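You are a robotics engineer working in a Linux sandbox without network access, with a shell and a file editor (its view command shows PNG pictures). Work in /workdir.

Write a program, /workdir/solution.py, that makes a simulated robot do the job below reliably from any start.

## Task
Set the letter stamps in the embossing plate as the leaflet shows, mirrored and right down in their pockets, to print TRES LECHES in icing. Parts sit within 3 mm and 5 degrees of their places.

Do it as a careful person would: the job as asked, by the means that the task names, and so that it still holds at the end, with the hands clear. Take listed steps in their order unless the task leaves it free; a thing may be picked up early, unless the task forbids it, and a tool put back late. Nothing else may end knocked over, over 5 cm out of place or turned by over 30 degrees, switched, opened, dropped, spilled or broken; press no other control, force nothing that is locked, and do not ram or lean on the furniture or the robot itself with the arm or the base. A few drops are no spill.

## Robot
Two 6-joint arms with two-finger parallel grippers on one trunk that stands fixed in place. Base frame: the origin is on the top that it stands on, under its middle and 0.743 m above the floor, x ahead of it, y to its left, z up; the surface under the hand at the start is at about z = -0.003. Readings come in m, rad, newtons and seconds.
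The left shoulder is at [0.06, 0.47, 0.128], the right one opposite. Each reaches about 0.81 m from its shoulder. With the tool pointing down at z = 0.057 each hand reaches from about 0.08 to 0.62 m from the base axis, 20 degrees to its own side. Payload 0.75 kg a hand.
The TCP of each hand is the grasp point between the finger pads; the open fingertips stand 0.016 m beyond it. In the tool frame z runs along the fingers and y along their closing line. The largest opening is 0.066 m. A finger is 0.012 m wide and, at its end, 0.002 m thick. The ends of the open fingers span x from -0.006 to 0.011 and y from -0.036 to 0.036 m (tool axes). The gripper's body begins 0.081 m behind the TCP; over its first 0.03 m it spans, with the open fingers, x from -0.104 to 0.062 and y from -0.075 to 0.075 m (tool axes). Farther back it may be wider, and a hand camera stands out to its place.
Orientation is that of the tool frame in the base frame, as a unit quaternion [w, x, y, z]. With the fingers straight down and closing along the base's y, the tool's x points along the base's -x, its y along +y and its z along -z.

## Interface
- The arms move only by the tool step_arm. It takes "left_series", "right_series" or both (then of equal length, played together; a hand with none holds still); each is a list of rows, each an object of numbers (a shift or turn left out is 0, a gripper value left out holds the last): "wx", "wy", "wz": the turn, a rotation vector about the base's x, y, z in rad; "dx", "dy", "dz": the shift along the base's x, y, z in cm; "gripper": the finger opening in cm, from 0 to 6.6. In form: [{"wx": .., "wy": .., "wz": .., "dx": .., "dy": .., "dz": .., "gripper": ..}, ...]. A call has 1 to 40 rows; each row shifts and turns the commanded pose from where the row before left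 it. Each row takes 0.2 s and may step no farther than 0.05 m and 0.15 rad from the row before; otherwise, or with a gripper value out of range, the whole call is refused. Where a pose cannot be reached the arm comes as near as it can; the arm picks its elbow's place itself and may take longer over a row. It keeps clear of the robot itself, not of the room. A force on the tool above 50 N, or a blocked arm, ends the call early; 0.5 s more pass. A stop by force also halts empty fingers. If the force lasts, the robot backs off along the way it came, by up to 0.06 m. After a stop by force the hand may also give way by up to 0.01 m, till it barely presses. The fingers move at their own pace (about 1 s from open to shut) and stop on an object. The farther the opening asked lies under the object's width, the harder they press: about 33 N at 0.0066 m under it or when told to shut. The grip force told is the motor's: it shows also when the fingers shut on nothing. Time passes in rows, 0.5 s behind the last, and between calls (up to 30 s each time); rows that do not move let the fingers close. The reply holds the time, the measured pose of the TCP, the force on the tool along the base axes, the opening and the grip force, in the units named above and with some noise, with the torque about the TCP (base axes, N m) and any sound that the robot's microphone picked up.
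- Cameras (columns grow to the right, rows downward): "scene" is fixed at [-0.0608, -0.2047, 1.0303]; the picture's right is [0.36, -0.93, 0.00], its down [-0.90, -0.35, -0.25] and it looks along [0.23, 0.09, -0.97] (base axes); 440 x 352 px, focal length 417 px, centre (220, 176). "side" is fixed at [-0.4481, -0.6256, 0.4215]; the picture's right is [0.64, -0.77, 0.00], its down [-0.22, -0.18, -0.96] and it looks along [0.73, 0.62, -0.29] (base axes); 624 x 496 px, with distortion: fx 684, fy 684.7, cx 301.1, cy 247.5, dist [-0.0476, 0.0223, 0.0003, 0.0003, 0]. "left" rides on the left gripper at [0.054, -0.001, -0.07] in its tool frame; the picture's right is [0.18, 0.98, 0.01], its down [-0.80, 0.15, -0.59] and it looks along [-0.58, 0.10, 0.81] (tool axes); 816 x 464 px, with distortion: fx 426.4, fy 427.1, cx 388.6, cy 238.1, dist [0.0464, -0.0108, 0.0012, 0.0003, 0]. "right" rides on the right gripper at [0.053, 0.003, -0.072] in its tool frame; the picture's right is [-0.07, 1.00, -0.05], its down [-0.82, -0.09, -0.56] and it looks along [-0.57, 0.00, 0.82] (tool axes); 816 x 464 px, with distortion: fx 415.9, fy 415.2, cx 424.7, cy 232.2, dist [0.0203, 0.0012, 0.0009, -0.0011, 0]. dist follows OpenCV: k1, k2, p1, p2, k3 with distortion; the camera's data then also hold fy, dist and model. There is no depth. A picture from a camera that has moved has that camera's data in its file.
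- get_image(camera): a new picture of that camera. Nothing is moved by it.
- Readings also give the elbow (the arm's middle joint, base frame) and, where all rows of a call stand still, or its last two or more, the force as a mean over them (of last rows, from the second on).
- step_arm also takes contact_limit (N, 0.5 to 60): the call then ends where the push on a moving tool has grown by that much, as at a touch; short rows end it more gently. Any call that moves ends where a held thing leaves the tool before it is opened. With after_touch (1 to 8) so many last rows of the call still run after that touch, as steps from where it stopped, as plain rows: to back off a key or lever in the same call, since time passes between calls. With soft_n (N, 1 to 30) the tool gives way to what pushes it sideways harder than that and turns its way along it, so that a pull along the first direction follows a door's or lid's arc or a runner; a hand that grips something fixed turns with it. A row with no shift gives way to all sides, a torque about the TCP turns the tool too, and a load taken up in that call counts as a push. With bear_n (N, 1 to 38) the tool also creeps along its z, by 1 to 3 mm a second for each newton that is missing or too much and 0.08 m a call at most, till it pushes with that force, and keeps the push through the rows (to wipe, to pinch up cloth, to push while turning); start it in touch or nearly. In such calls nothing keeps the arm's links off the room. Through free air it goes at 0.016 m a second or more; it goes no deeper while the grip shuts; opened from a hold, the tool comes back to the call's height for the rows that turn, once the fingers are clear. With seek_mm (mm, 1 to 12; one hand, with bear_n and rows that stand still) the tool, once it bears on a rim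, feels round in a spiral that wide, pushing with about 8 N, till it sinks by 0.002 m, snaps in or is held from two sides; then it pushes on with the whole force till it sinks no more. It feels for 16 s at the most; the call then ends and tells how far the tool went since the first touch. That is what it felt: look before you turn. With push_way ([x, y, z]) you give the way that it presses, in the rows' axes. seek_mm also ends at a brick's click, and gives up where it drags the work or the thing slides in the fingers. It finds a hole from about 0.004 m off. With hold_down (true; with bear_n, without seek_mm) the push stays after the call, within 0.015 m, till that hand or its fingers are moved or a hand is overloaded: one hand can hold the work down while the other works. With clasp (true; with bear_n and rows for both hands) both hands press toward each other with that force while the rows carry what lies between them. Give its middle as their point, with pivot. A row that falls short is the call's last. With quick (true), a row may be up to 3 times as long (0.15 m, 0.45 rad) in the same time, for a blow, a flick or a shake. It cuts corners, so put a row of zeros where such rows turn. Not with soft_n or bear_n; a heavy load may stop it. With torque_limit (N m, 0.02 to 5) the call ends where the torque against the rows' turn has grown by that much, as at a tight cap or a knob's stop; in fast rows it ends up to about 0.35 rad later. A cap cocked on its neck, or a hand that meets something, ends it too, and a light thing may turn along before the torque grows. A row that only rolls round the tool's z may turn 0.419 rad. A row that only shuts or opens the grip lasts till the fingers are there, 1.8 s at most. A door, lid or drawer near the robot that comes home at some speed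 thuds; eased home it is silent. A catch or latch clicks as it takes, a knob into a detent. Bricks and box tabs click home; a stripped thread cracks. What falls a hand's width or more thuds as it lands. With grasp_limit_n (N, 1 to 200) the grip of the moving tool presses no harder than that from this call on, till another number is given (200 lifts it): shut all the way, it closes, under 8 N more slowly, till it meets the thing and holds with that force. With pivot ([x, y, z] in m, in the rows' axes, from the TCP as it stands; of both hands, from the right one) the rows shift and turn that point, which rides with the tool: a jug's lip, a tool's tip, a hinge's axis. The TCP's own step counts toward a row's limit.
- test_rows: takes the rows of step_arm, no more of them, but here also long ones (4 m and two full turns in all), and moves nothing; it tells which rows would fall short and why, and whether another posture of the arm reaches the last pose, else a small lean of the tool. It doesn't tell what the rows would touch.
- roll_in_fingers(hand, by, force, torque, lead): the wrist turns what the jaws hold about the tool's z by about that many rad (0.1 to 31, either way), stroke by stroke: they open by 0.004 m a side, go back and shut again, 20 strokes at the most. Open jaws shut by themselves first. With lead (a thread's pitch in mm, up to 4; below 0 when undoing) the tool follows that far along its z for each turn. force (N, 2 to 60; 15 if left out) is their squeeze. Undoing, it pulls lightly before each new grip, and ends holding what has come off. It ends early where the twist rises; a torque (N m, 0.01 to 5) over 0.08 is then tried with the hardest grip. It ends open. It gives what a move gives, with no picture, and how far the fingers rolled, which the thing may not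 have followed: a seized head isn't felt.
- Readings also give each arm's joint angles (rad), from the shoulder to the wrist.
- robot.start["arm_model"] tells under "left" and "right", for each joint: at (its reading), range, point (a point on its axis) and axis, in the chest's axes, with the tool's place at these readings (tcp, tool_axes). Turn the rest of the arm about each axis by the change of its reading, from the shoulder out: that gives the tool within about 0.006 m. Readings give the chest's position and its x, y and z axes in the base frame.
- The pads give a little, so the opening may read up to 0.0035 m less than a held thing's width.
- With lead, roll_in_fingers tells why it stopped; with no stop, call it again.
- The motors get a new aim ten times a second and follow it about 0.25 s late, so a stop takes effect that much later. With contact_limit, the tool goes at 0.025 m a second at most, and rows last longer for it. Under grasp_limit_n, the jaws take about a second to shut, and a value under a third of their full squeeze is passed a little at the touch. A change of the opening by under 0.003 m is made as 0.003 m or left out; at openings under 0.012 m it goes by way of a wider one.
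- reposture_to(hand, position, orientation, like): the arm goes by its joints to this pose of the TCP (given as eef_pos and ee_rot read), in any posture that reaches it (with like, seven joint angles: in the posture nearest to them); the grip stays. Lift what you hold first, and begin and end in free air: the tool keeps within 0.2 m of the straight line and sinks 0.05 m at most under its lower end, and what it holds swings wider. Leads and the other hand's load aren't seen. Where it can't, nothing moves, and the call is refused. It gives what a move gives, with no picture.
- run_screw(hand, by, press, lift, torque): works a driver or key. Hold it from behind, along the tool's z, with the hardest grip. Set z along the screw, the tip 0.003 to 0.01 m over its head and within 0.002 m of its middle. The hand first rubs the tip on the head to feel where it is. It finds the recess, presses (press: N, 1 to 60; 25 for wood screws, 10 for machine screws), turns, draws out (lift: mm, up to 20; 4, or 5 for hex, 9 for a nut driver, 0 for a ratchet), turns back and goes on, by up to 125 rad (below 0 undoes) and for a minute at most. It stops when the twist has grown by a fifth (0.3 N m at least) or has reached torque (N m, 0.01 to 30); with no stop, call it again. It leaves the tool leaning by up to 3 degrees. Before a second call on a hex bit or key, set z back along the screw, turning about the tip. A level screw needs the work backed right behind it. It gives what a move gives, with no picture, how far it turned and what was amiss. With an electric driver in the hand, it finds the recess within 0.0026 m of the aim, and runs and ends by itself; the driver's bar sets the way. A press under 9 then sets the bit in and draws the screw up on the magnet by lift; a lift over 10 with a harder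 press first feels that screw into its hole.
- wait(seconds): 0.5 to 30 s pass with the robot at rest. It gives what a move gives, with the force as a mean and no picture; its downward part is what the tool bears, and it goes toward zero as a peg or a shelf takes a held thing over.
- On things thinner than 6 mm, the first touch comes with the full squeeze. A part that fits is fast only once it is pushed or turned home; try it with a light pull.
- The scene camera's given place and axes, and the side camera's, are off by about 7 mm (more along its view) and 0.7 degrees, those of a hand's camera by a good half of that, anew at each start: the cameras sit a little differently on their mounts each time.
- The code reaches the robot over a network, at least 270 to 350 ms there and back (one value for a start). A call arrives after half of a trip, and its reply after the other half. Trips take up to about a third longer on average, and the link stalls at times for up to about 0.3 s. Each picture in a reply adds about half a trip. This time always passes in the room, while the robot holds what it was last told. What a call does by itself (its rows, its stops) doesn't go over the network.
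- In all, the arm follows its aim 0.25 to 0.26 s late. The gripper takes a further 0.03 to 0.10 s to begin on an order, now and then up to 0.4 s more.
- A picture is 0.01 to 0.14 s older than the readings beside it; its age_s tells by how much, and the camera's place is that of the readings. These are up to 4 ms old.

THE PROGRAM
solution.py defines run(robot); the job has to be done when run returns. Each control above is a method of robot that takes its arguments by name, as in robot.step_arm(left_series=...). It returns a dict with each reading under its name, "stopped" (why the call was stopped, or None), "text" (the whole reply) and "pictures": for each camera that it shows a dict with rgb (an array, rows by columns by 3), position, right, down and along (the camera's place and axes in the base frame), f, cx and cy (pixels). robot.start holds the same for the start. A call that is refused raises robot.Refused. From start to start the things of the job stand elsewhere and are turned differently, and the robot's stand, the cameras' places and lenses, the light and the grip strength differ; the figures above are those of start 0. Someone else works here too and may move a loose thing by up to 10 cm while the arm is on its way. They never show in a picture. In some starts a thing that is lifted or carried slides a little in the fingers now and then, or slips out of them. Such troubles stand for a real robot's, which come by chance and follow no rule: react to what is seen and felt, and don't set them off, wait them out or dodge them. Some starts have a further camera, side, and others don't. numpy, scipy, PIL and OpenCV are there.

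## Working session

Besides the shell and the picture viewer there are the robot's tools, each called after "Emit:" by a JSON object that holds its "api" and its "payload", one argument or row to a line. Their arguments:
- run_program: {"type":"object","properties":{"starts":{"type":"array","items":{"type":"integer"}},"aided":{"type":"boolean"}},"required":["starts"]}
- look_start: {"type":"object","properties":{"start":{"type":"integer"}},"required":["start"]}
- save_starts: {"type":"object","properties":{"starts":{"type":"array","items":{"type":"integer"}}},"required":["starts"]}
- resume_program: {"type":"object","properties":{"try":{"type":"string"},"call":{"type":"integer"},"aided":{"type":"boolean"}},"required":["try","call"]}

Start 0 reads:
time: 0.0
left_eef_pos: [0.2873, 0.0191, 0.2259]
left_ee_rot: [-0.004, 0.003, 1.0, 0.009]
left_contact_force: [0.0, 0.2, 0.4]
left_torque: [-0.03, -0.01, 0.02]
left_width: 0.066
left_gripper_force: 0.1
left_joint angles: [1.105, 0.614, 0.0, 0.665, 0.0, 1.883, 1.098]
left_elbow: [0.16, 0.272, 0.3389]
right_eef_pos: [0.3207, -0.3135, 0.3144]
right_ee_rot: [-0.006, 0.0, 1.0, -0.004]
right_contact_force: [-0.3, 0.4, 0.4]
right_torque: [0.03, -0.01, 0.03]
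right_width: 0.066
right_gripper_force: 0.0
right_joint angles: [0.541, -0.136, 0.0, 1.435, -0.002, 1.859, 0.539]
right_elbow: [0.0759, -0.4611, 0.433]
chest position: [-0.0001, 0.0001, 0.128]
chest axes: [[1.0, -0.0003, 0.0], [0.0003, 1.0, 0.0], [0.0, 0.0, 1.0]]
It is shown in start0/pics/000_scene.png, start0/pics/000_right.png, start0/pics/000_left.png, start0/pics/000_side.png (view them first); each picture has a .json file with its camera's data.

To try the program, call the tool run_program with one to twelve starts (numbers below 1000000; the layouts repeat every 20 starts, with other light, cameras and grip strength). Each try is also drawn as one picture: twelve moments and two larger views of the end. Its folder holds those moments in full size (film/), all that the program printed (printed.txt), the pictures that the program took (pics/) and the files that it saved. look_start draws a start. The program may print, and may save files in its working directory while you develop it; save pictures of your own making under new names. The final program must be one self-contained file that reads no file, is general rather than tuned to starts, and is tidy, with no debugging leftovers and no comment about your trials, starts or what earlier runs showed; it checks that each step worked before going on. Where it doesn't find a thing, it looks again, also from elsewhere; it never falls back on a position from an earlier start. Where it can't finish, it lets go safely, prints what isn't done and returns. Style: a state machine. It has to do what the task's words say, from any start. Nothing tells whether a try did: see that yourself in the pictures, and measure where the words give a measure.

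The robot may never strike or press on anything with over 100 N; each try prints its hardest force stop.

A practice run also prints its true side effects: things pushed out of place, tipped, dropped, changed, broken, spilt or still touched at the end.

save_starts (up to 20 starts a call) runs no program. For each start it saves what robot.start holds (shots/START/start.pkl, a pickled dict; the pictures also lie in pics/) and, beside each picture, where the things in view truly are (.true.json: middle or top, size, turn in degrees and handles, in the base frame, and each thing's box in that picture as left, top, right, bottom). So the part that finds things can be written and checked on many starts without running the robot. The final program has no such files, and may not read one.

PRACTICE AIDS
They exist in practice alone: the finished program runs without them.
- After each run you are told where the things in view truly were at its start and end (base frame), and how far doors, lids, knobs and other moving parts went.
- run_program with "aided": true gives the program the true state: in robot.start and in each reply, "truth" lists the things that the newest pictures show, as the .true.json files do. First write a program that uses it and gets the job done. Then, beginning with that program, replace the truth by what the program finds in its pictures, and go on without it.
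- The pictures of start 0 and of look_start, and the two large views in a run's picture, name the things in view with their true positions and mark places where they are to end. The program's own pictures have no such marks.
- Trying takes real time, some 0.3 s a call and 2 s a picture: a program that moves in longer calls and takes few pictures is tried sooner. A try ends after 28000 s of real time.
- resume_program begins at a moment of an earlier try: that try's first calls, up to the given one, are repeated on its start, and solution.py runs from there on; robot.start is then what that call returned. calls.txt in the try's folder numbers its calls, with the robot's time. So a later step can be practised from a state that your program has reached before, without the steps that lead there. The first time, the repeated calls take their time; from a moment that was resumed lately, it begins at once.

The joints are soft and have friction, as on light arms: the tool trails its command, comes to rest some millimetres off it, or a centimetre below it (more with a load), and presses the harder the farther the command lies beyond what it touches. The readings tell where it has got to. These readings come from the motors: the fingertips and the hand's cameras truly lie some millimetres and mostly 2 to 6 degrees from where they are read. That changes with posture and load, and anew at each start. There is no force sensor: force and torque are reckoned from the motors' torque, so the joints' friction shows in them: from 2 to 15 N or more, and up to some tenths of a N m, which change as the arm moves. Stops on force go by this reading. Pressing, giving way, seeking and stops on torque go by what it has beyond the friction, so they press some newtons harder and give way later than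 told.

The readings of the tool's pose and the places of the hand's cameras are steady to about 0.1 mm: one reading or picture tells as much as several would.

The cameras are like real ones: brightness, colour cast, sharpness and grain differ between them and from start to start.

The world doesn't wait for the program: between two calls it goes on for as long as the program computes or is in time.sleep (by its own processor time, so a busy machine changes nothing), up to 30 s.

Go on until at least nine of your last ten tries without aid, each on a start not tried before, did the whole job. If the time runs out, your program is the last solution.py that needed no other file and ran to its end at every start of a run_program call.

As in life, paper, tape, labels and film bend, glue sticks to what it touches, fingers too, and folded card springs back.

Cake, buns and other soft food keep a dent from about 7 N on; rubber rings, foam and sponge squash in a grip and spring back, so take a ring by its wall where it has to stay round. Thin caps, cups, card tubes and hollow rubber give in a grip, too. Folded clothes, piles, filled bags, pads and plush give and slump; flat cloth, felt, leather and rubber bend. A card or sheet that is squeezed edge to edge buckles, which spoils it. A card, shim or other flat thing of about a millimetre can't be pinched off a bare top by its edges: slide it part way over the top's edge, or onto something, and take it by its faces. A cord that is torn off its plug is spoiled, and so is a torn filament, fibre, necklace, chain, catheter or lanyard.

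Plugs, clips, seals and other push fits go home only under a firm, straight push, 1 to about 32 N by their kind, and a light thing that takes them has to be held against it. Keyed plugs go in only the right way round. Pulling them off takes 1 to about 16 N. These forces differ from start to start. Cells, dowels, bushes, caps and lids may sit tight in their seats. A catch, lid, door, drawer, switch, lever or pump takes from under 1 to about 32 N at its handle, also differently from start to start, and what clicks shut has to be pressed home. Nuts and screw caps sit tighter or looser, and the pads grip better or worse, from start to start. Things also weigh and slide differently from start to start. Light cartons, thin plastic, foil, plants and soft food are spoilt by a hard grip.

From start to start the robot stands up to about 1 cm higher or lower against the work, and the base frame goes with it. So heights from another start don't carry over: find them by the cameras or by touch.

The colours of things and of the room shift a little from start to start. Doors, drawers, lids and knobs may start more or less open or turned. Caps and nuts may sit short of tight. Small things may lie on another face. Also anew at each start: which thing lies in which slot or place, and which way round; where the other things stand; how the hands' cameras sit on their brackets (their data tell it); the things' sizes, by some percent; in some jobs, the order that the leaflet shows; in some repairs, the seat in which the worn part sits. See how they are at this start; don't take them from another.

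```bash
cd /workdir; ls -laR . | head -50; for f in start0/pics/*.json; do echo $f; cat $f; echo; done; nproc; python3 -c "import cv2, scipy, numpy; print(cv2.__version__, scipy.__version__, numpy.__version__)"
```

```text
.:
total 16
drwxr-xr-x  4 agent agent 4096 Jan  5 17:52 .
drwxr-xr-x 22 root  root  4096 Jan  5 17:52 ..
drwxr-xr-x  2 agent agent 4096 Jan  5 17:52 pics
drwxr-xr-x  3 agent agent 4096 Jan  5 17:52 start0

./pics:
total 8
drwxr-xr-x 2 agent agent 4096 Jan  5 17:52 .
drwxr-xr-x 4 agent agent 4096 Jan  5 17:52 ..

./start0:
total 12
drwxr-xr-x 3 agent agent 4096 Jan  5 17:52 .
drwxr-xr-x 4 agent agent 4096 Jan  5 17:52 ..
drwxr-xr-x 2 agent agent 4096 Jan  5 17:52 pics

./start0/pics:
total 1728
drwxr-xr-x 2 agent agent   4096 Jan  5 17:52 .
drwxr-xr-x 3 agent agent   4096 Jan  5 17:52 ..
-rw-r--r-- 1 agent agent    276 Jan  1  1970 000_left.json
-rw-r--r-- 1 agent agent 595322 Jan  1  1970 000_left.png
-rw-r--r-- 1 agent agent    277 Jan  1  1970 000_right.json
-rw-r--r-- 1 agent agent 475157 Jan  1  1970 000_right.png
-rw-r--r-- 1 agent agent    200 Jan  1  1970 000_scene.json
-rw-r--r-- 1 agent agent 242557 Jan  1  1970 000_scene.png
-rw-r--r-- 1 agent agent    278 Jan  1  1970 000_side.json
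-rw-r--r-- 1 agent agent 421871 Jan  1  1970 000_side.png
start0/pics/000_left.json
{"position": [0.2336, 0.0157, 0.2973], "right": [-0.1716, 0.9852, 0.0095], "down": [0.8013, 0.1339, 0.5832], "along": [0.5733, 0.1077, -0.8122], "f": 426.4, "cx": 388.6, "cy": 238.1, "fy": 427.1, "dist": [0.0464, -0.0108, 0.0012, 0.0003, 0], "model": "radial", "age_s": 0.047}
start0/pics/000_right.json
{"position": [0.269, -0.3105, 0.3861], "right": [0.0745, 0.9964, 0.0423], "down": [0.8269, -0.0854, 0.5558], "along": [0.5574, -0.0065, -0.8302], "f": 415.9, "cx": 424.7, "cy": 232.2, "fy": 415.2, "dist": [0.0203, 0.0012, 0.0009, -0.0011, 0], "model": "radial", "age_s": 0.023}
start0/pics/000_scene.json
{"position": [-0.0608, -0.2047, 1.0303], "right": [0.3605, -0.9328, 0.0], "down": [-0.9027, -0.3489, -0.2517], "along": [0.2348, 0.0907, -0.9678], "f": 417.2, "cx": 220.0, "cy": 176.0, "age_s": 0.049}
start0/pics/000_side.json
{"position": [-0.4481, -0.6256, 0.4215], "right": [0.6424, -0.7664, 0.0], "down": [-0.2194, -0.1839, -0.9581], "along": [0.7343, 0.6155, -0.2863], "f": 684.0, "cx": 301.1, "cy": 247.5, "fy": 684.7, "dist": [-0.0476, 0.0223, 0.0003, 0.0003, 0], "model": "radial", "age_s": 0.036}
2
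4.12.0 1.16.1 2.3.5
```

View /workdir/start0/pics/000_scene.png

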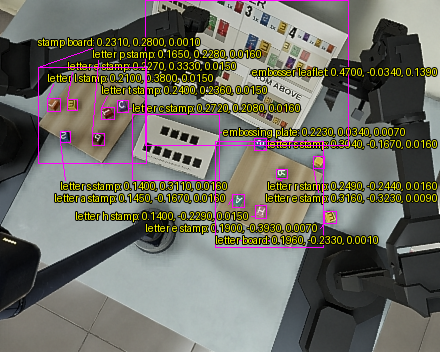

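View /workdir/start0/pics/000_right.png

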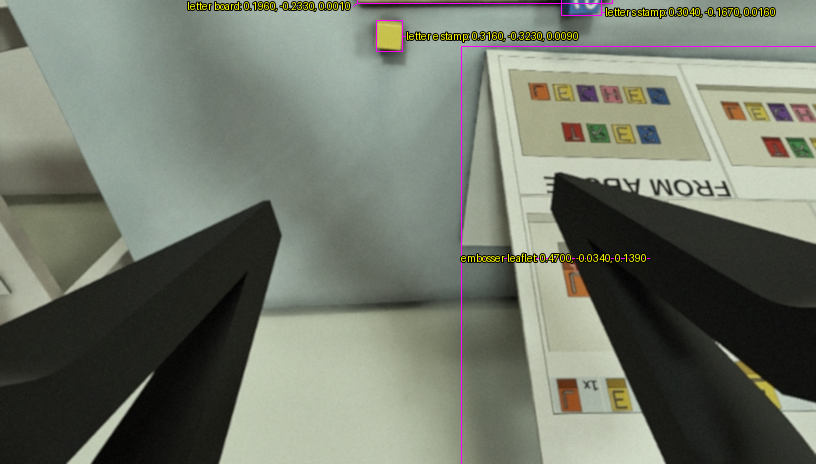

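View /workdir/start0/pics/000_left.png

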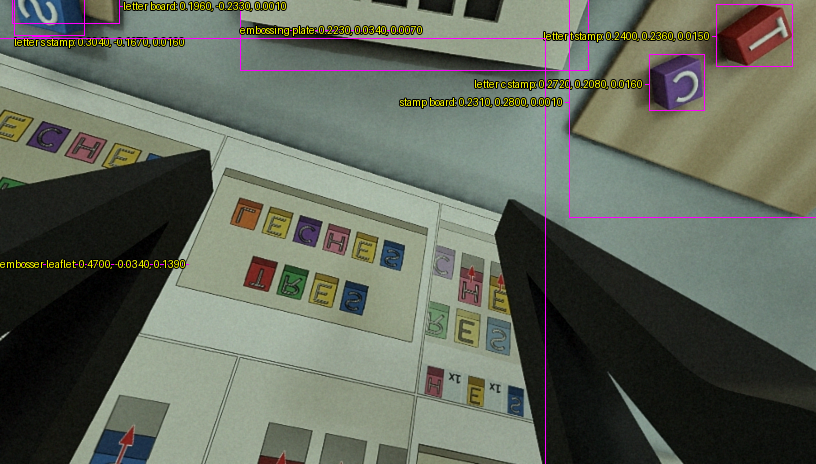

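View /workdir/start0/pics/000_side.png

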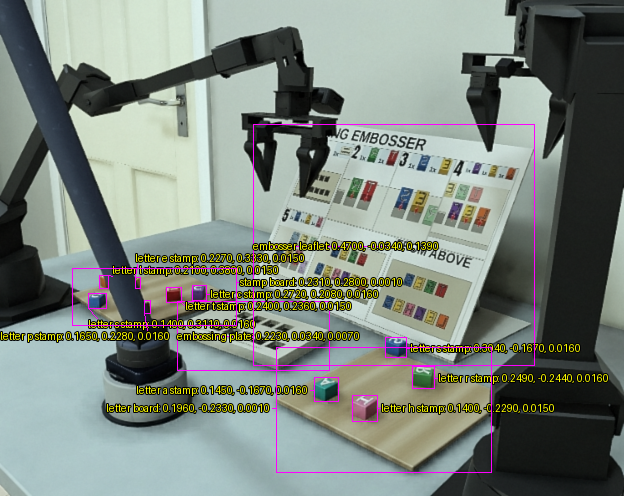

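Emit:
{"api": "save_starts", "payload": {
  "starts": [0,1,2,3,4,5,6,7,8,9,10,11,12,13,14,15,16,17,18,19]
}}

```text
shots/0: start.pkl, pics/000_scene.true.json, pics/000_right.true.json, pics/000_left.true.json, pics/000_side.true.json
shots/1: start.pkl, pics/000_scene.true.json, pics/000_right.true.json, pics/000_left.true.json, pics/000_side.true.json
shots/2: start.pkl, pics/000_scene.true.json, pics/000_right.true.json, pics/000_left.true.json, pics/000_side.true.json
shots/3: start.pkl, pics/000_scene.true.json, pics/000_right.true.json, pics/000_left.true.json, pics/000_side.true.json
shots/4: start.pkl, pics/000_scene.true.json, pics/000_right.true.json, pics/000_left.true.json, pics/000_side.true.json
shots/5: start.pkl, pics/000_scene.true.json, pics/000_right.true.json, pics/000_left.true.json, pics/000_side.true.json
shots/6: start.pkl, pics/000_scene.true.json, pics/000_right.true.json, pics/000_left.true.json, pics/000_side.true.json
shots/7: start.pkl, pics/000_scene.true.json, pics/000_right.true.json, pics/000_left.true.json, pics/000_side.true.json
shots/8: start.pkl, pics/000_scene.true.json, pics/000_right.true.json, pics/000_left.true.json, pics/000_side.true.json
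shots/9: start.pkl, pics/000_scene.true.json, pics/000_right.true.json, pics/000_left.true.json, pics/000_side.true.json
shots/10: start.pkl, pics/000_scene.true.json, pics/000_right.true.json, pics/000_left.true.json, pics/000_side.true.json
shots/11: start.pkl, pics/000_scene.true.json, pics/000_right.true.json, pics/000_left.true.json, pics/000_side.true.json
shots/12: start.pkl, pics/000_scene.true.json, pics/000_right.true.json, pics/000_left.true.json, pics/000_side.true.json
shots/13: start.pkl, pics/000_scene.true.json, pics/000_right.true.json, pics/000_left.true.json, pics/000_side.true.json
shots/14: start.pkl, pics/000_scene.true.json, pics/000_right.true.json, pics/000_left.true.json, pics/000_side.true.json
shots/15: start.pkl, pics/000_scene.true.json, pics/000_right.true.json, pics/000_left.true.json, pics/000_side.true.json
shots/16: start.pkl, pics/000_scene.true.json, pics/000_right.true.json, pics/000_left.true.json, pics/000_side.true.json
shots/17: start.pkl, pics/000_scene.true.json, pics/000_right.true.json, pics/000_left.true.json, pics/000_side.true.json
shots/18: start.pkl, pics/000_scene.true.json, pics/000_right.true.json, pics/000_left.true.json, pics/000_side.true.json
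shots/19: start.pkl, pics/000_scene.true.json, pics/000_right.true.json, pics/000_left.true.json, pics/000_side.true.json
```

```bash
cd /workdir; ls shots/0 shots/0/pics; cat shots/0/pics/000_scene.true.json; python3 -c "
import pickle
s=pickle.load(open('shots/0/start.pkl','rb'))
for k,v in s.items():
    if k=='pictures':
        for c,p in v.items(): print(c,{a:(b if a!='rgb' else b.shape) for a,b in p.items()})
    else: print(k,v)
"
```

```text
shots/0:
pics
start.pkl

shots/0/pics:
000_left.json
000_left.png
000_left.true.json
000_right.json
000_right.png
000_right.true.json
000_scene.json
000_scene.png
000_scene.true.json
000_side.json
000_side.png
000_side.true.json
{"time_s": 0.0, "things": [{"name": "embossing plate", "centre": [0.223, 0.034, 0.007], "size": [0.196, 0.12, 0.019], "yaw": -87.0, "tilt": 0, "foot_top_z": [-0.003, 0.016], "box": [132, 114, 219, 180]}, {"name": "letter t stamp", "centre": [0.24, 0.236, 0.015], "size": [0.02, 0.024, 0.02], "yaw": 53.0, "tilt": 0, "foot_top_z": [0.006, 0.025], "box": [101, 107, 114, 119]}, {"name": "letter r stamp", "centre": [0.249, -0.244, 0.016], "size": [0.02, 0.024, 0.02], "yaw": 23.0, "tilt": 0, "foot_top_z": [0.006, 0.026], "box": [276, 169, 287, 178]}, {"name": "letter e stamp", "centre": [0.19, -0.393, 0.007], "size": [0.02, 0.024, 0.02], "yaw": -49.0, "tilt": 0, "foot_top_z": [-0.003, 0.017], "box": [324, 211, 336, 223]}, {"name": "letter s stamp", "centre": [0.14, 0.311, 0.016], "size": [0.02, 0.024, 0.02], "yaw": -60.0, "tilt": 0, "foot_top_z": [0.006, 0.026], "box": [60, 131, 70, 142]}, {"name": "letter l stamp", "centre": [0.21, 0.38, 0.015], "size": [0.02, 0.024, 0.02], "yaw": -97.0, "tilt": 0, "foot_top_z": [0.006, 0.025], "box": [47, 98, 60, 111]}, {"name": "letter e stamp", "centre": [0.316, -0.323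, 0.009], "size": [0.02, 0.024, 0.02], "yaw": 80.0, "tilt": 90, "foot_top_z": [-0.003, 0.021], "box": [313, 156, 324, 168]}, {"name": "letter c stamp", "centre": [0.272, 0.208, 0.016], "size": [0.02, 0.024, 0.02], "yaw": 127.0, "tilt": 0, "foot_top_z": [0.006, 0.026], "box": [117, 100, 128, 112]}, {"name": "letter h stamp", "centre": [0.14, -0.229, 0.015], "size": [0.02, 0.024, 0.02], "yaw": -91.0, "tilt": 0, "foot_top_z": [0.006, 0.025], "box": [255, 205, 266, 218]}, {"name": "letter e stamp", "centre": [0.227, 0.333, 0.015], "size": [0.02, 0.024, 0.02], "yaw": -66.0, "tilt": 0, "foot_top_z": [0.006, 0.025], "box": [67, 99, 77, 110]}, {"name": "letter s stamp", "centre": [0.304, -0.167, 0.016], "size": [0.02, 0.024, 0.02], "yaw": -3.0, "tilt": 0, "foot_top_z": [0.006, 0.026], "box": [254, 138, 266, 150]}, {"name": "embosser leaflet", "centre": [0.47, -0.034, 0.139], "size": [0.449, 0.206, 0.284], "yaw": -98.0, "tilt": 0, "foot_top_z": [-0.003, 0.281], "box": [145, 0, 348, 145]}, {"name": "letter a stamp", "centre": [0.145, -0.167, 0.016], "size": [0.02, 0.024, 0.02], "yaw": 85.0, "tilt": 0, "foot_top_z": [0.006, 0.026], "box": [232, 194, 244, 207]}, {"name": "letter p stamp", "centre": [0.165, 0.228, 0.016], "size": [0.02, 0.024, 0.02], "yaw": -91.0, "tilt": 0, "foot_top_z": [0.006, 0.026], "box": [92, 133, 104, 145]}, {"name": "letter board", "centre": [0.196, -0.233, 0.001], "size": [0.207, 0.207, 0.008], "yaw": -95.0, "tilt": 0, "foot_top_z": [-0.003, 0.006], "box": [215, 141, 323, 247]}, {"name": "stamp board", "centre": [0.231, 0.28, 0.001], "size": [0.207, 0.207, 0.008], "yaw": -99.0, "tilt": 0, "foot_top_z": [-0.003, 0.006], "box": [38, 67, 146, 163]}]}stopped None
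text time: 0.0
left_eef_pos: [0.2873, 0.0191, 0.2259]
left_ee_rot: [-0.004, 0.003, 1.0, 0.009]
left_contact_force: [0.0, 0.2, 0.4]
left_torque: [-0.03, -0.01, 0.02]
left_width: 0.066
left_gripper_force: 0.1
left_joint angles: [1.105, 0.614, 0.0, 0.665, 0.0, 1.883, 1.098]
left_elbow: [0.16, 0.272, 0.3389]
right_eef_pos: [0.3207, -0.3135, 0.3144]
right_ee_rot: [-0.006, 0.0, 1.0, -0.004]
right_contact_force: [-0.3, 0.4, 0.4]
right_torque: [0.03, -0.01, 0.03]
right_width: 0.066
right_gripper_force: 0.0
right_joint angles: [0.541, -0.136, 0.0, 1.435, -0.002, 1.859, 0.539]
right_elbow: [0.0759, -0.4611, 0.433]
chest position: [-0.0001, 0.0001, 0.128]
chest axes: [[1.0, -0.0003, 0.0], [0.0003, 1.0, 0.0], [0.0, 0.0, 1.0]]
time 0.0
left_eef_pos [0.2873, 0.0191, 0.2259]
left_ee_rot [-0.004, 0.003, 1.0, 0.009]
left_contact_force [0.0, 0.2, 0.4]
left_torque [-0.03, -0.01, 0.02]
left_width 0.066
left_gripper_force 0.1
left_joint angles [1.105, 0.614, 0.0, 0.665, 0.0, 1.883, 1.098]
left_elbow [0.16, 0.272, 0.3389]
right_eef_pos [0.3207, -0.3135, 0.3144]
right_ee_rot [-0.006, 0.0, 1.0, -0.004]
right_contact_force [-0.3, 0.4, 0.4]
right_torque [0.03, -0.01, 0.03]
right_width 0.066
right_gripper_force 0.0
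right_joint angles [0.541, -0.136, 0.0, 1.435, -0.002, 1.859, 0.539]
right_elbow [0.0759, -0.4611, 0.433]
chest position [-0.0001, 0.0001, 0.128]
chest axes [[1.0, -0.0003, 0.0], [0.0003, 1.0, 0.0], [0.0, 0.0, 1.0]]
scene {'position': array([-0.0608, -0.2047,  1.0303]), 'right': array([ 0.3605, -0.9328,  0.    ]), 'down': array([-0.9027, -0.3489, -0.2517]), 'along': array([ 0.2348,  0.0907, -0.9678]), 'f': 417.2, 'cx': 220.0, 'cy': 176.0, 'age_s': 0.049, 'rgb': (352, 440, 3)}
right {'position': array([ 0.269 , -0.3105,  0.3861]), 'right': array([0.0745, 0.9964, 0.0423]), 'down': array([ 0.8269, -0.0854,  0.5558]), 'along': array([ 0.5574, -0.0065, -0.8302]), 'f': 415.9, 'cx': 424.7, 'cy': 232.2, 'fy': 415.2, 'dist': array([ 0.0203,  0.0012,  0.0009, -0.0011,  0.    ]), 'model': 'radial', 'age_s': 0.023, 'rgb': (464, 816, 3)}
left {'position': array([0.2336, 0.0157, 0.2973]), 'right': array([-0.1716,  0.9852,  0.0095]), 'down': array([0.8013, 0.1339, 0.5832]), 'along': array([ 0.5733,  0.1077, -0.8122]), 'f': 426.4, 'cx': 388.6, 'cy': 238.1, 'fy': 427.1, 'dist': array([ 0.0464, -0.0108,  0.0012,  0.0003,  0.    ]), 'model': 'radial', 'age_s': 0.047, 'rgb': (464, 816, 3)}
side {'position': array([-0.4481, -0.6256,  0.4215]), 'right': array([ 0.6424, -0.7664,  0.    ]), 'down': array([-0.2194, -0.1839, -0.9581]), 'along': array([ 0.7343,  0.6155, -0.2863]), 'f': 684.0, 'cx': 301.1, 'cy': 247.5, 'fy': 684.7, 'dist': array([-0.0476,  0.0223,  0.0003,  0.0003,  0.    ]), 'model': 'radial', 'age_s': 0.036, 'rgb': (496, 624, 3)}
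arm_model {'left': {'at': [1.10392, 0.61366, 0.0, 0.66445, 0.0007, 1.88269, 1.09729], 'range': [[-3.05433, 3.05433], [-1.81514, 1.22173], [0.0, 0.0], [0.03491, 3.10669], [-3.05433, 3.05433], [-1.8326, 2.19911], [-3.05433, 3.05433]], 'point': [[0.06, 0.47, -0.048], [0.06, 0.47, 0.0], [0.06, 0.47, 0.0], [0.1597, 0.2722, 0.211], [0.2458, 0.1012, 0.2687], [0.2889, 0.0157, 0.2975], [0.288, 0.0175, 0.1928]], 'axis': [[0.0, 0.0, -1.0], [0.893, 0.45, 0.0], [0.0, 0.0, 0.0], [0.893, 0.45, 0.0], [-0.4309, 0.8551, -0.2884], [0.8931, 0.4498, -0.0007], [0.0093, -0.0169, 0.9998]], 'slides': [False, False, False, False, False, False, False], 'tcp': [0.2872, 0.0191, 0.0978], 'tool_axes': [[-0.9999, 0.0061, 0.0086], [0.0062, 0.9998, 0.0168], [-0.0085, 0.0169, -0.9998]]}, 'right': {'at': [0.54105, -0.13614, 0.0, 1.43484, -0.00105, 1.8586, 0.54], 'range': [[-3.05433, 3.05433], [-1.81514, 1.22173], [0.0, 0.0], [0.03491, 3.10669], [-3.05433, 3.05433], [-1.8326, 2.19911], [-3.05433, 3.05433]], 'point': [[0.06, -0.47, -0.048], [0.06, -0.47, 0.0], [0.06, -0.47, 0.0], [0.0757, -0.4606, 0.3053], [0.2408, -0.3614, 0.3591], [0.3234, -0.3118, 0.386], [0.322, -0.3127, 0.2812]], 'axis': [[0.0, 0.0, 1.0], [-0.515, 0.8572, 0.0], [0.0, 0.0, 0.0], [-0.515, 0.8572, 0.0], [0.8257, 0.496, 0.2687], [-0.5147, 0.8574, -0.0011], [-0.013, -0.009, -0.9999]], 'slides': [False, False, False, False, False, False, False], 'tcp': [0.3209, -0.3136, 0.1862], 'tool_axes': [[-0.9999, 0.0001, 0.0122], [0.0, 1.0, -0.009], [-0.0122, -0.009, -0.9999]]}}
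```

```bash
cd /workdir; mkdir -p v; cat > v/ov.py <<'E'
import pickle,cv2,numpy as np,json
ims=[]
for i in range(20):
    s=pickle.load(open(f'shots/{i}/start.pkl','rb'))
    im=s['pictures']['scene']['rgb'][:,:,::-1].copy()
    print(i,list(s['pictures']),im.shape,s['pictures']['scene']['position'],s['pictures']['scene']['along'],s['pictures']['scene']['f'],s['left_eef_pos'],s['right_eef_pos'])
    im=cv2.resize(im,(440,352));cv2.putText(im,str(i),(5,340),0,1,(0,0,255),2);ims.append(im)
for k in range(2):
    cv2.imwrite(f'v/scenes{k}.png',np.vstack([np.hstack(ims[k*12+j*4:k*12+j*4+4]) for j in range(3 if k==0 else 2)]))
for i in range(20):
    T={}
    for c in ['scene','left','right','side']:
        for t in json.load(open(f'shots/{i}/pics/000_{c}.true.json'))['things']:
            T[(t['name'],tuple(t['centre']))]=t
    print('---',i,len(T))
    for t in T.values():
        if 'letter' not in t['name'] or 'board' in t['name']: print('  ',t['name'],t['centre'],t['size'],t['yaw'],t['tilt'],t['foot_top_z'])
    print('   ',' '.join(f"{t['name'][7]}({t['centre'][0]:.2f},{t['centre'][1]:.2f},t{t['tilt']})" for t in T.values() if t['name'].endswith('stamp')), set(tuple(t['size']) for t in T.values() if t['name'].endswith('stamp')))
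E
python3 v/ov.py
```

```text
0 ['scene', 'right', 'left', 'side'] (352, 440, 3) [-0.0608 -0.2047  1.0303] [ 0.2348  0.0907 -0.9678] 417.2 [0.2873, 0.0191, 0.2259] [0.3207, -0.3135, 0.3144]
1 ['scene', 'right', 'left', 'side'] (352, 440, 3) [-0.1568 -0.1074  1.0159] [ 0.3054  0.0312 -0.9517] 373.7 [0.285, 0.0419, 0.2594] [0.3578, -0.214, 0.2268]
2 ['scene', 'right', 'left', 'side'] (352, 440, 3) [0.6027 0.0887 1.0177] [-0.3082 -0.226  -0.9241] 398.0 [0.2881, 0.0106, 0.2066] [0.3056, -0.286, 0.2912]
3 ['scene', 'right', 'left', 'side'] (352, 440, 3) [ 0.2827 -0.1478  1.0496] [-0.0899  0.1236 -0.9883] 360.1 [0.2881, -0.0022, 0.2128] [0.398, -0.4055, 0.2842]
4 ['scene', 'right', 'left', 'side'] (352, 440, 3) [-0.2882 -0.022   1.3437] [ 0.384   0.0136 -0.9232] 483.6 [0.3044, 0.1796, 0.2931] [0.3379, -0.0986, 0.2125]
5 ['scene', 'right', 'left', 'side'] (352, 440, 3) [0.5475 0.3577 1.3572] [-0.2215 -0.1925 -0.956 ] 483.6 [0.2722, 0.0968, 0.2778] [0.366, -0.1991, 0.2204]
6 ['scene', 'right', 'left', 'side'] (352, 440, 3) [-0.0945  0.3075  1.4139] [ 0.2353 -0.1953 -0.9521] 483.6 [0.2845, 0.0431, 0.2633] [0.3946, -0.2744, 0.2239]
7 ['scene', 'right', 'left', 'side'] (352, 440, 3) [-0.0098 -0.0233  1.0618] [ 0.1169 -0.0104 -0.9931] 425.4 [0.3405, 0.0897, 0.2046] [0.3105, -0.1674, 0.2266]
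8 ['scene', 'right', 'left', 'side'] (352, 440, 3) [0.1667 0.0157 1.037 ] [ 0.0552 -0.0193 -0.9983] 352.0 [0.3991, 0.3176, 0.2386] [0.3469, -0.0614, 0.2123]
9 ['scene', 'right', 'left', 'side'] (352, 440, 3) [-0.0218 -0.0611  1.0496] [ 0.2448 -0.027  -0.9692] 396.3 [0.3382, 0.0995, 0.2193] [0.3908, -0.2551, 0.2209]
10 ['scene', 'right', 'left', 'side'] (352, 440, 3) [ 0.1761 -0.1409  1.0843] [ 0.0776  0.0946 -0.9925] 370.2 [0.3428, 0.0813, 0.2467] [0.3065, -0.1749, 0.2798]
11 ['scene', 'right', 'left', 'side'] (352, 440, 3) [-0.0918  0.0884  1.3333] [ 0.2379 -0.0712 -0.9687] 483.6 [0.3703, 0.1912, 0.2104] [0.3423, -0.0845, 0.2092]
12 ['scene', 'right', 'left', 'side'] (352, 440, 3) [ 0.2771 -0.2784  1.039 ] [-0.0173  0.1903 -0.9816] 356.9 [0.3297, 0.1233, 0.2078] [0.302, -0.182, 0.2722]
13 ['scene', 'right', 'left', 'side'] (352, 440, 3) [ 0.006  -0.1225  1.1098] [ 0.2129  0.0929 -0.9726] 460.8 [0.3515, 0.0291, 0.2107] [0.3383, -0.2977, 0.25]
14 ['scene', 'right', 'left', 'side'] (352, 440, 3) [-0.059  -0.1171  1.0411] [ 0.3988  0.0605 -0.915 ] 396.9 [0.3344, 0.1095, 0.2485] [0.3296, -0.1253, 0.2076]
15 ['scene', 'right', 'left', 'side'] (352, 440, 3) [-0.1331  0.1032  0.9468] [ 0.3444 -0.1032 -0.9331] 436.9 [0.3275, 0.2593, 0.2075] [0.2859, -0.038, 0.245]
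16 ['scene', 'right', 'left', 'side'] (352, 440, 3) [ 0.0241 -0.1488  1.017 ] [ 0.2634  0.098  -0.9597] 425.8 [0.3275, 0.1299, 0.2212] [0.3636, -0.2038, 0.2218]
17 ['scene', 'right', 'left', 'side'] (352, 440, 3) [-0.2366  0.0102  1.426 ] [ 0.3452 -0.015  -0.9384] 469.5 [0.3967, 0.4701, 0.2792] [0.3858, -0.4001, 0.2846]
18 ['scene', 'right', 'left', 'side'] (352, 440, 3) [-0.1891  0.0355  1.3248] [ 0.231  -0.045  -0.9719] 483.6 [0.2821, 0.2133, 0.299] [0.3464, -0.0668, 0.2118]
19 ['scene', 'right', 'left', 'side'] (352, 440, 3) [-0.0975  0.1615  1.0259] [ 0.2792 -0.0942 -0.9556] 456.1 [0.3505, 0.2273, 0.2265] [0.2801, -0.0682, 0.2528]
--- 0 16
   embossing plate [0.223, 0.034, 0.007] [0.196, 0.12, 0.019] -87.0 0 [-0.003, 0.016]
   embosser leaflet [0.47, -0.034, 0.139] [0.449, 0.206, 0.284] -98.0 0 [-0.003, 0.281]
   letter board [0.196, -0.233, 0.001] [0.207, 0.207, 0.008] -95.0 0 [-0.003, 0.006]
   stamp board [0.231, 0.28, 0.001] [0.207, 0.207, 0.008] -99.0 0 [-0.003, 0.006]
    t(0.24,0.24,t0) r(0.25,-0.24,t0) e(0.19,-0.39,t0) s(0.14,0.31,t0) l(0.21,0.38,t0) e(0.32,-0.32,t90) c(0.27,0.21,t0) h(0.14,-0.23,t0) e(0.23,0.33,t0) s(0.30,-0.17,t0) a(0.14,-0.17,t0) p(0.17,0.23,t0) {(0.02, 0.024, 0.02)}
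--- 1 16
   embossing plate [0.355, -0.052, 0.006] [0.196, 0.12, 0.019] -98.0 0 [-0.004, 0.015]
   letter board [0.342, -0.302, 0.0] [0.215, 0.215, 0.007] -89.0 0 [-0.004, 0.004]
   stamp board [0.331, 0.23, 0.0] [0.215, 0.215, 0.007] -96.0 0 [-0.004, 0.004]
   embosser leaflet [0.623, -0.055, 0.137] [0.447, 0.205, 0.282] -88.0 0 [-0.004, 0.278]
    t(0.33,-0.24,t0) r(0.37,-0.30,t0) e(0.20,-0.37,t0) s(0.47,0.13,t0) l(0.24,0.24,t0) e(0.34,-0.39,t0) c(0.30,0.25,t0) h(0.07,-0.19,t0) e(0.41,0.28,t0) s(0.25,0.34,t0) a(0.28,-0.24,t0) p(0.27,0.17,t0) {(0.02, 0.024, 0.02)}
--- 2 16
   embossing plate [0.342, -0.055, 0.003] [0.196, 0.12, 0.019] -99.0 0 [-0.007, 0.012]
   stamp board [0.32, 0.208, -0.003] [0.196, 0.196, 0.008] -89.0 0 [-0.007, 0.001]
   letter board [0.324, -0.281, -0.003] [0.196, 0.196, 0.008] -90.0 0 [-0.007, 0.001]
   embosser leaflet [0.572, -0.031, 0.136] [0.453, 0.208, 0.286] -88.0 0 [-0.007, 0.279]
    t(0.36,-0.20,t0) r(0.35,-0.30,t0) e(0.29,-0.46,t0) s(0.25,-0.32,t0) l(0.12,0.18,t0) e(0.51,-0.43,t0) c(0.29,0.21,t0) h(0.40,0.15,t0) e(0.19,0.31,t0) s(0.33,0.20,t0) p(0.27,0.15,t0) a(0.27,-0.22,t0) {(0.02, 0.024, 0.02)}
--- 3 16
   embossing plate [0.35, -0.064, 0.01] [0.196, 0.12, 0.019] -115.0 0 [0.0, 0.019]
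   stamp board [0.361, 0.182, 0.004] [0.203, 0.203, 0.008] -97.0 0 [0.0, 0.008]
   letter board [0.291, -0.325, 0.004] [0.203, 0.203, 0.008] -97.0 0 [0.0, 0.008]
   embosser leaflet [0.584, -0.08, 0.141] [0.446, 0.205, 0.282] -103.0 0 [0.0, 0.282]
    t(0.31,-0.25,t0) r(0.29,0.20,t0) e(0.05,-0.19,t0) s(0.29,-0.40,t0) l(0.21,0.34,t0) e(0.35,0.16,t0) c(0.38,0.13,t0) h(0.15,-0.26,t0) e(0.37,0.32,t0) s(0.31,-0.34,t0) p(0.30,0.13,t0) a(0.24,-0.26,t0) {(0.02, 0.024, 0.02)}
--- 4 16
   embossing plate [0.325, 0.013, 0.008] [0.196, 0.12, 0.019] -86.0 0 [-0.001, 0.018]
   embosser leaflet [0.541, 0.008, 0.127] [0.406, 0.186, 0.256] -91.0 0 [-0.001, 0.255]
   letter board [0.318, -0.255, 0.003] [0.206, 0.206, 0.008] -87.0 0 [-0.001, 0.007]
   stamp board [0.245, 0.234, 0.003] [0.206, 0.206, 0.008] -83.0 0 [-0.001, 0.007]
    t(0.33,0.31,t0) r(0.12,0.22,t90) e(0.23,0.30,t0) s(0.34,0.18,t0) l(0.27,-0.24,t0) e(0.48,-0.30,t0) c(0.24,-0.30,t0) h(0.24,0.26,t0) e(0.40,-0.16,t0) s(0.32,-0.25,t0) a(0.26,-0.20,t0) p(0.20,0.17,t0) {(0.02, 0.024, 0.02)}
--- 5 16
   embossing plate [0.366, 0.062, 0.0] [0.196, 0.12, 0.019] -85.0 0 [-0.01, 0.009]
   letter board [0.347, -0.206, -0.006] [0.193, 0.193, 0.008] -94.0 0 [-0.01, -0.002]
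   stamp board [0.344, 0.327, -0.006] [0.193, 0.193, 0.008] -89.0 0 [-0.01, -0.002]
   embosser leaflet [0.607, 0.109, 0.133] [0.453, 0.208, 0.286] -100.0 0 [-0.01, 0.276]
    t(0.40,-0.11,t0) r(0.20,0.22,t0) e(0.20,-0.14,t0) s(0.37,-0.26,t0) l(0.24,0.49,t0) e(0.43,0.26,t0) c(0.35,0.29,t0) h(0.35,-0.22,t0) e(0.21,0.37,t0) s(0.29,-0.23,t0) a(0.30,-0.14,t0) p(0.29,0.27,t0) {(0.02, 0.024, 0.02)}
--- 6 16
   embossing plate [0.291, 0.016, 0.003] [0.196, 0.12, 0.019] -87.0 0 [-0.007, 0.012]
   letter board [0.316, -0.237, -0.002] [0.186, 0.186, 0.008] -94.0 0 [-0.007, 0.002]
   stamp board [0.297, 0.247, -0.002] [0.186, 0.186, 0.008] -95.0 0 [-0.007, 0.002]
   embosser leaflet [0.571, 0.032, 0.117] [0.391, 0.18, 0.247] -98.0 0 [-0.007, 0.241]
    t(0.42,-0.14,t0) r(0.13,0.14,t0) e(0.21,-0.28,t22) s(0.36,0.21,t0) l(0.28,0.45,t0) e(0.37,-0.33,t0) c(0.33,0.23,t0) h(0.24,-0.17,t0) e(0.34,0.35,t25) s(0.30,-0.25,t0) a(0.27,-0.18,t0) p(0.24,0.20,t0) {(0.02, 0.024, 0.02)}
--- 7 16
   embossing plate [0.241, 0.048, 0.001] [0.196, 0.12, 0.019] -94.0 0 [-0.009, 0.01]
   embosser leaflet [0.492, -0.036, 0.121] [0.413, 0.189, 0.261] -90.0 0 [-0.009, 0.252]
   letter board [0.175, -0.215, -0.005] [0.199, 0.199, 0.009] -99.0 0 [-0.009, 0.0]
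   stamp board [0.236, 0.27, -0.005] [0.199, 0.199, 0.009] -94.0 0 [-0.009, 0.0]
    t(0.22,-0.15,t0) r(0.21,0.27,t0) e(0.10,-0.34,t0) s(0.34,0.24,t31) l(0.10,0.28,t0) e(0.28,-0.37,t0) c(0.29,0.27,t0) h(0.09,-0.17,t0) e(0.22,0.38,t28) s(0.20,-0.22,t0) a(0.13,-0.15,t0) p(0.18,0.21,t0) {(0.02, 0.024, 0.02)}
--- 8 16
   embossing plate [0.356, -0.049, 0.009] [0.196, 0.12, 0.019] -89.0 0 [-0.001, 0.018]
   stamp board [0.319, 0.26, 0.003] [0.209, 0.209, 0.008] -89.0 0 [-0.001, 0.007]
   embosser leaflet [0.597, -0.061, 0.133] [0.423, 0.194, 0.267] -99.0 0 [-0.001, 0.266]
   letter board [0.316, -0.288, 0.003] [0.209, 0.209, 0.008] -81.0 0 [-0.001, 0.007]
    t(0.35,-0.29,t0) r(0.22,0.23,t0) e(0.30,-0.38,t0) s(0.42,0.21,t0) l(0.39,-0.33,t0) e(0.28,0.29,t0) c(0.32,-0.24,t0) h(0.21,-0.33,t22) e(0.32,0.26,t0) s(0.31,0.34,t0) a(0.25,-0.24,t0) p(0.26,0.20,t0) {(0.02, 0.024, 0.02)}
--- 9 16
   embossing plate [0.282, -0.058, 0.0] [0.196, 0.12, 0.019] -87.0 0 [-0.01, 0.009]
   letter board [0.29, -0.306, -0.006] [0.204, 0.204, 0.008] -88.0 0 [-0.01, -0.002]
   stamp board [0.276, 0.205, -0.006] [0.204, 0.204, 0.008] -90.0 0 [-0.01, -0.002]
   embosser leaflet [0.532, 0.003, 0.12] [0.41, 0.188, 0.259] -81.0 0 [-0.01, 0.249]
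    t(0.34,-0.23,t0) r(0.28,-0.39,t0) e(0.07,-0.31,t0) s(0.28,0.12,t0) l(0.29,0.38,t0) e(0.23,0.20,t0) c(0.36,-0.29,t0) h(0.19,-0.32,t0) e(0.42,0.32,t0) s(0.30,0.18,t0) p(0.22,0.14,t0) a(0.23,-0.25,t0) {(0.02, 0.024, 0.02)}
--- 10 16
   embossing plate [0.284, -0.004, 0.008] [0.196, 0.12, 0.019] -99.0 0 [-0.001, 0.018]
   embosser leaflet [0.504, 0.001, 0.142] [0.452, 0.207, 0.286] -99.0 0 [-0.001, 0.285]
   letter board [0.237, -0.241, 0.003] [0.197, 0.197, 0.008] -91.0 0 [-0.001, 0.007]
   stamp board [0.252, 0.259, 0.003] [0.197, 0.197, 0.008] -97.0 0 [-0.001, 0.007]
    t(0.31,-0.21,t0) r(0.22,-0.25,t0) e(0.17,-0.38,t0) s(0.18,-0.26,t0) l(0.16,0.26,t0) e(0.34,-0.38,t0) c(0.26,0.27,t0) h(0.34,0.21,t0) e(0.40,0.40,t0) s(0.23,0.31,t0) a(0.18,-0.18,t0) p(0.19,0.21,t0) {(0.02, 0.024, 0.02)}
--- 11 16
   embossing plate [0.36, 0.05, 0.005] [0.196, 0.12, 0.019] -104.0 0 [-0.004, 0.015]
   stamp board [0.333, 0.273, 0.0] [0.188, 0.188, 0.009] -85.0 0 [-0.004, 0.004]
   letter board [0.327, -0.256, 0.0] [0.188, 0.188, 0.009] -80.0 0 [-0.004, 0.004]
   embosser leaflet [0.623, 0.07, 0.129] [0.423, 0.194, 0.267] -94.0 0 [-0.004, 0.263]
    t(0.34,-0.10,t0) r(0.19,0.22,t0) e(0.35,0.25,t0) s(0.28,0.31,t0) l(0.28,-0.35,t0) e(0.35,-0.32,t0) c(0.25,-0.26,t0) h(0.40,0.22,t0) e(0.35,0.35,t0) s(0.34,-0.25,t0) p(0.29,0.21,t0) a(0.27,-0.21,t0) {(0.02, 0.024, 0.02)}
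--- 12 16
   embossing plate [0.36, -0.015, 0.003] [0.196, 0.12, 0.019] -80.0 0 [-0.006, 0.013]
   stamp board [0.283, 0.272, -0.003] [0.196, 0.196, 0.008] -84.0 0 [-0.006, 0.001]
   letter board [0.368, -0.24, -0.003] [0.196, 0.196, 0.008] -87.0 0 [-0.006, 0.001]
   embosser leaflet [0.599, -0.012, 0.132] [0.438, 0.201, 0.276] -80.0 0 [-0.006, 0.27]
    t(0.21,0.26,t0) r(0.27,0.25,t0) e(0.29,-0.46,t0) s(0.37,0.13,t0) l(0.19,0.32,t0) e(0.39,-0.25,t0) c(0.44,-0.30,t0) h(0.28,-0.24,t0) e(0.26,0.35,t0) s(0.44,-0.19,t0) p(0.23,0.21,t0) a(0.31,-0.18,t0) {(0.02, 0.024, 0.02)}
--- 13 16
   embossing plate [0.316, -0.01, 0.007] [0.196, 0.12, 0.019] -79.0 0 [-0.003, 0.016]
   letter board [0.321, -0.283, 0.001] [0.192, 0.192, 0.008] -104.0 0 [-0.003, 0.005]
   embosser leaflet [0.569, -0.003, 0.125] [0.406, 0.186, 0.256] -89.0 0 [-0.003, 0.254]
   stamp board [0.297, 0.234, 0.001] [0.192, 0.192, 0.008] -89.0 0 [-0.003, 0.005]
    t(0.41,-0.24,t0) r(0.03,0.12,t0) e(0.34,-0.26,t0) s(0.33,0.18,t0) l(0.18,0.36,t0) e(0.41,-0.34,t38) c(0.34,0.23,t0) h(0.26,-0.25,t0) e(0.42,0.37,t0) s(0.24,-0.33,t0) a(0.28,-0.21,t0) p(0.24,0.17,t0) {(0.02, 0.024, 0.02)}
--- 14 16
   embossing plate [0.369, -0.049, 0.003] [0.196, 0.12, 0.019] -95.0 0 [-0.007, 0.012]
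   letter board [0.294, -0.275, -0.003] [0.208, 0.208, 0.008] -97.0 0 [-0.007, 0.001]
   stamp board [0.386, 0.223, -0.003] [0.208, 0.208, 0.008] -101.0 0 [-0.007, 0.001]
   embosser leaflet [0.652, -0.09, 0.118] [0.394, 0.18, 0.249] -94.0 0 [-0.007, 0.242]
    t(0.38,-0.21,t0) r(0.26,0.24,t90) e(0.24,-0.36,t0) s(0.31,-0.24,t0) l(0.44,0.41,t0) e(0.38,-0.43,t0) c(0.22,-0.24,t0) h(0.43,0.19,t0) e(0.47,0.28,t0) s(0.39,0.26,t0) a(0.24,-0.21,t0) p(0.32,0.17,t0) {(0.02, 0.024, 0.02)}
--- 15 16
   embossing plate [0.332, 0.069, 0.002] [0.196, 0.12, 0.019] -93.0 0 [-0.008, 0.011]
   stamp board [0.307, 0.308, -0.004] [0.193, 0.193, 0.008] -87.0 0 [-0.008, 0.0]
   letter board [0.315, -0.172, -0.004] [0.193, 0.193, 0.008] -97.0 0 [-0.008, 0.0]
   embosser leaflet [0.585, 0.113, 0.13] [0.436, 0.2, 0.276] -89.0 0 [-0.008, 0.268]
    t(0.32,-0.17,t0) r(0.22,0.26,t0) e(0.17,-0.21,t0) s(0.39,0.23,t0) l(0.38,-0.14,t0) e(0.29,-0.27,t0) c(0.35,0.30,t0) h(0.14,-0.10,t0) e(0.34,0.37,t0) s(0.23,0.34,t0) p(0.26,0.25,t0) a(0.27,-0.11,t0) {(0.02, 0.024, 0.02)}
--- 16 16
   embossing plate [0.343, -0.087, 0.001] [0.196, 0.12, 0.019] -89.0 0 [-0.008, 0.011]
   stamp board [0.347, 0.19, -0.004] [0.205, 0.205, 0.008] -95.0 0 [-0.008, 0.0]
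   letter board [0.308, -0.328, -0.004] [0.205, 0.205, 0.008] -89.0 0 [-0.008, 0.0]
   embosser leaflet [0.583, -0.128, 0.117] [0.398, 0.183, 0.252] -91.0 0 [-0.008, 0.243]
    t(0.32,-0.33,t0) r(0.26,0.19,t0) e(0.24,-0.35,t0) s(0.45,0.16,t0) l(0.17,0.32,t0) e(0.37,-0.36,t0) c(0.30,-0.41,t0) h(0.34,0.20,t0) e(0.32,0.29,t0) s(0.41,-0.29,t0) p(0.29,0.13,t0) a(0.25,-0.27,t0) {(0.02, 0.024, 0.02)}
--- 17 15
   embossing plate [0.28, -0.079, 0.001] [0.196, 0.12, 0.019] -89.0 0 [-0.008, 0.011]
   letter board [0.285, -0.306, -0.004] [0.199, 0.199, 0.009] -86.0 0 [-0.008, 0.0]
   stamp board [0.246, 0.202, -0.004] [0.199, 0.199, 0.009] -84.0 0 [-0.008, 0.0]Traceback (most recent call last):
  File "/workdir/v/ov.py", line 17, in <module>
    if 'letter' not in t['name'] or 'board' in t['name']: print('  ',t['name'],t['centre'],t['size'],t['yaw'],t['tilt'],t['foot_top_z'])
                                                                                           ~^^^^^^^^
KeyError: 'size'
```

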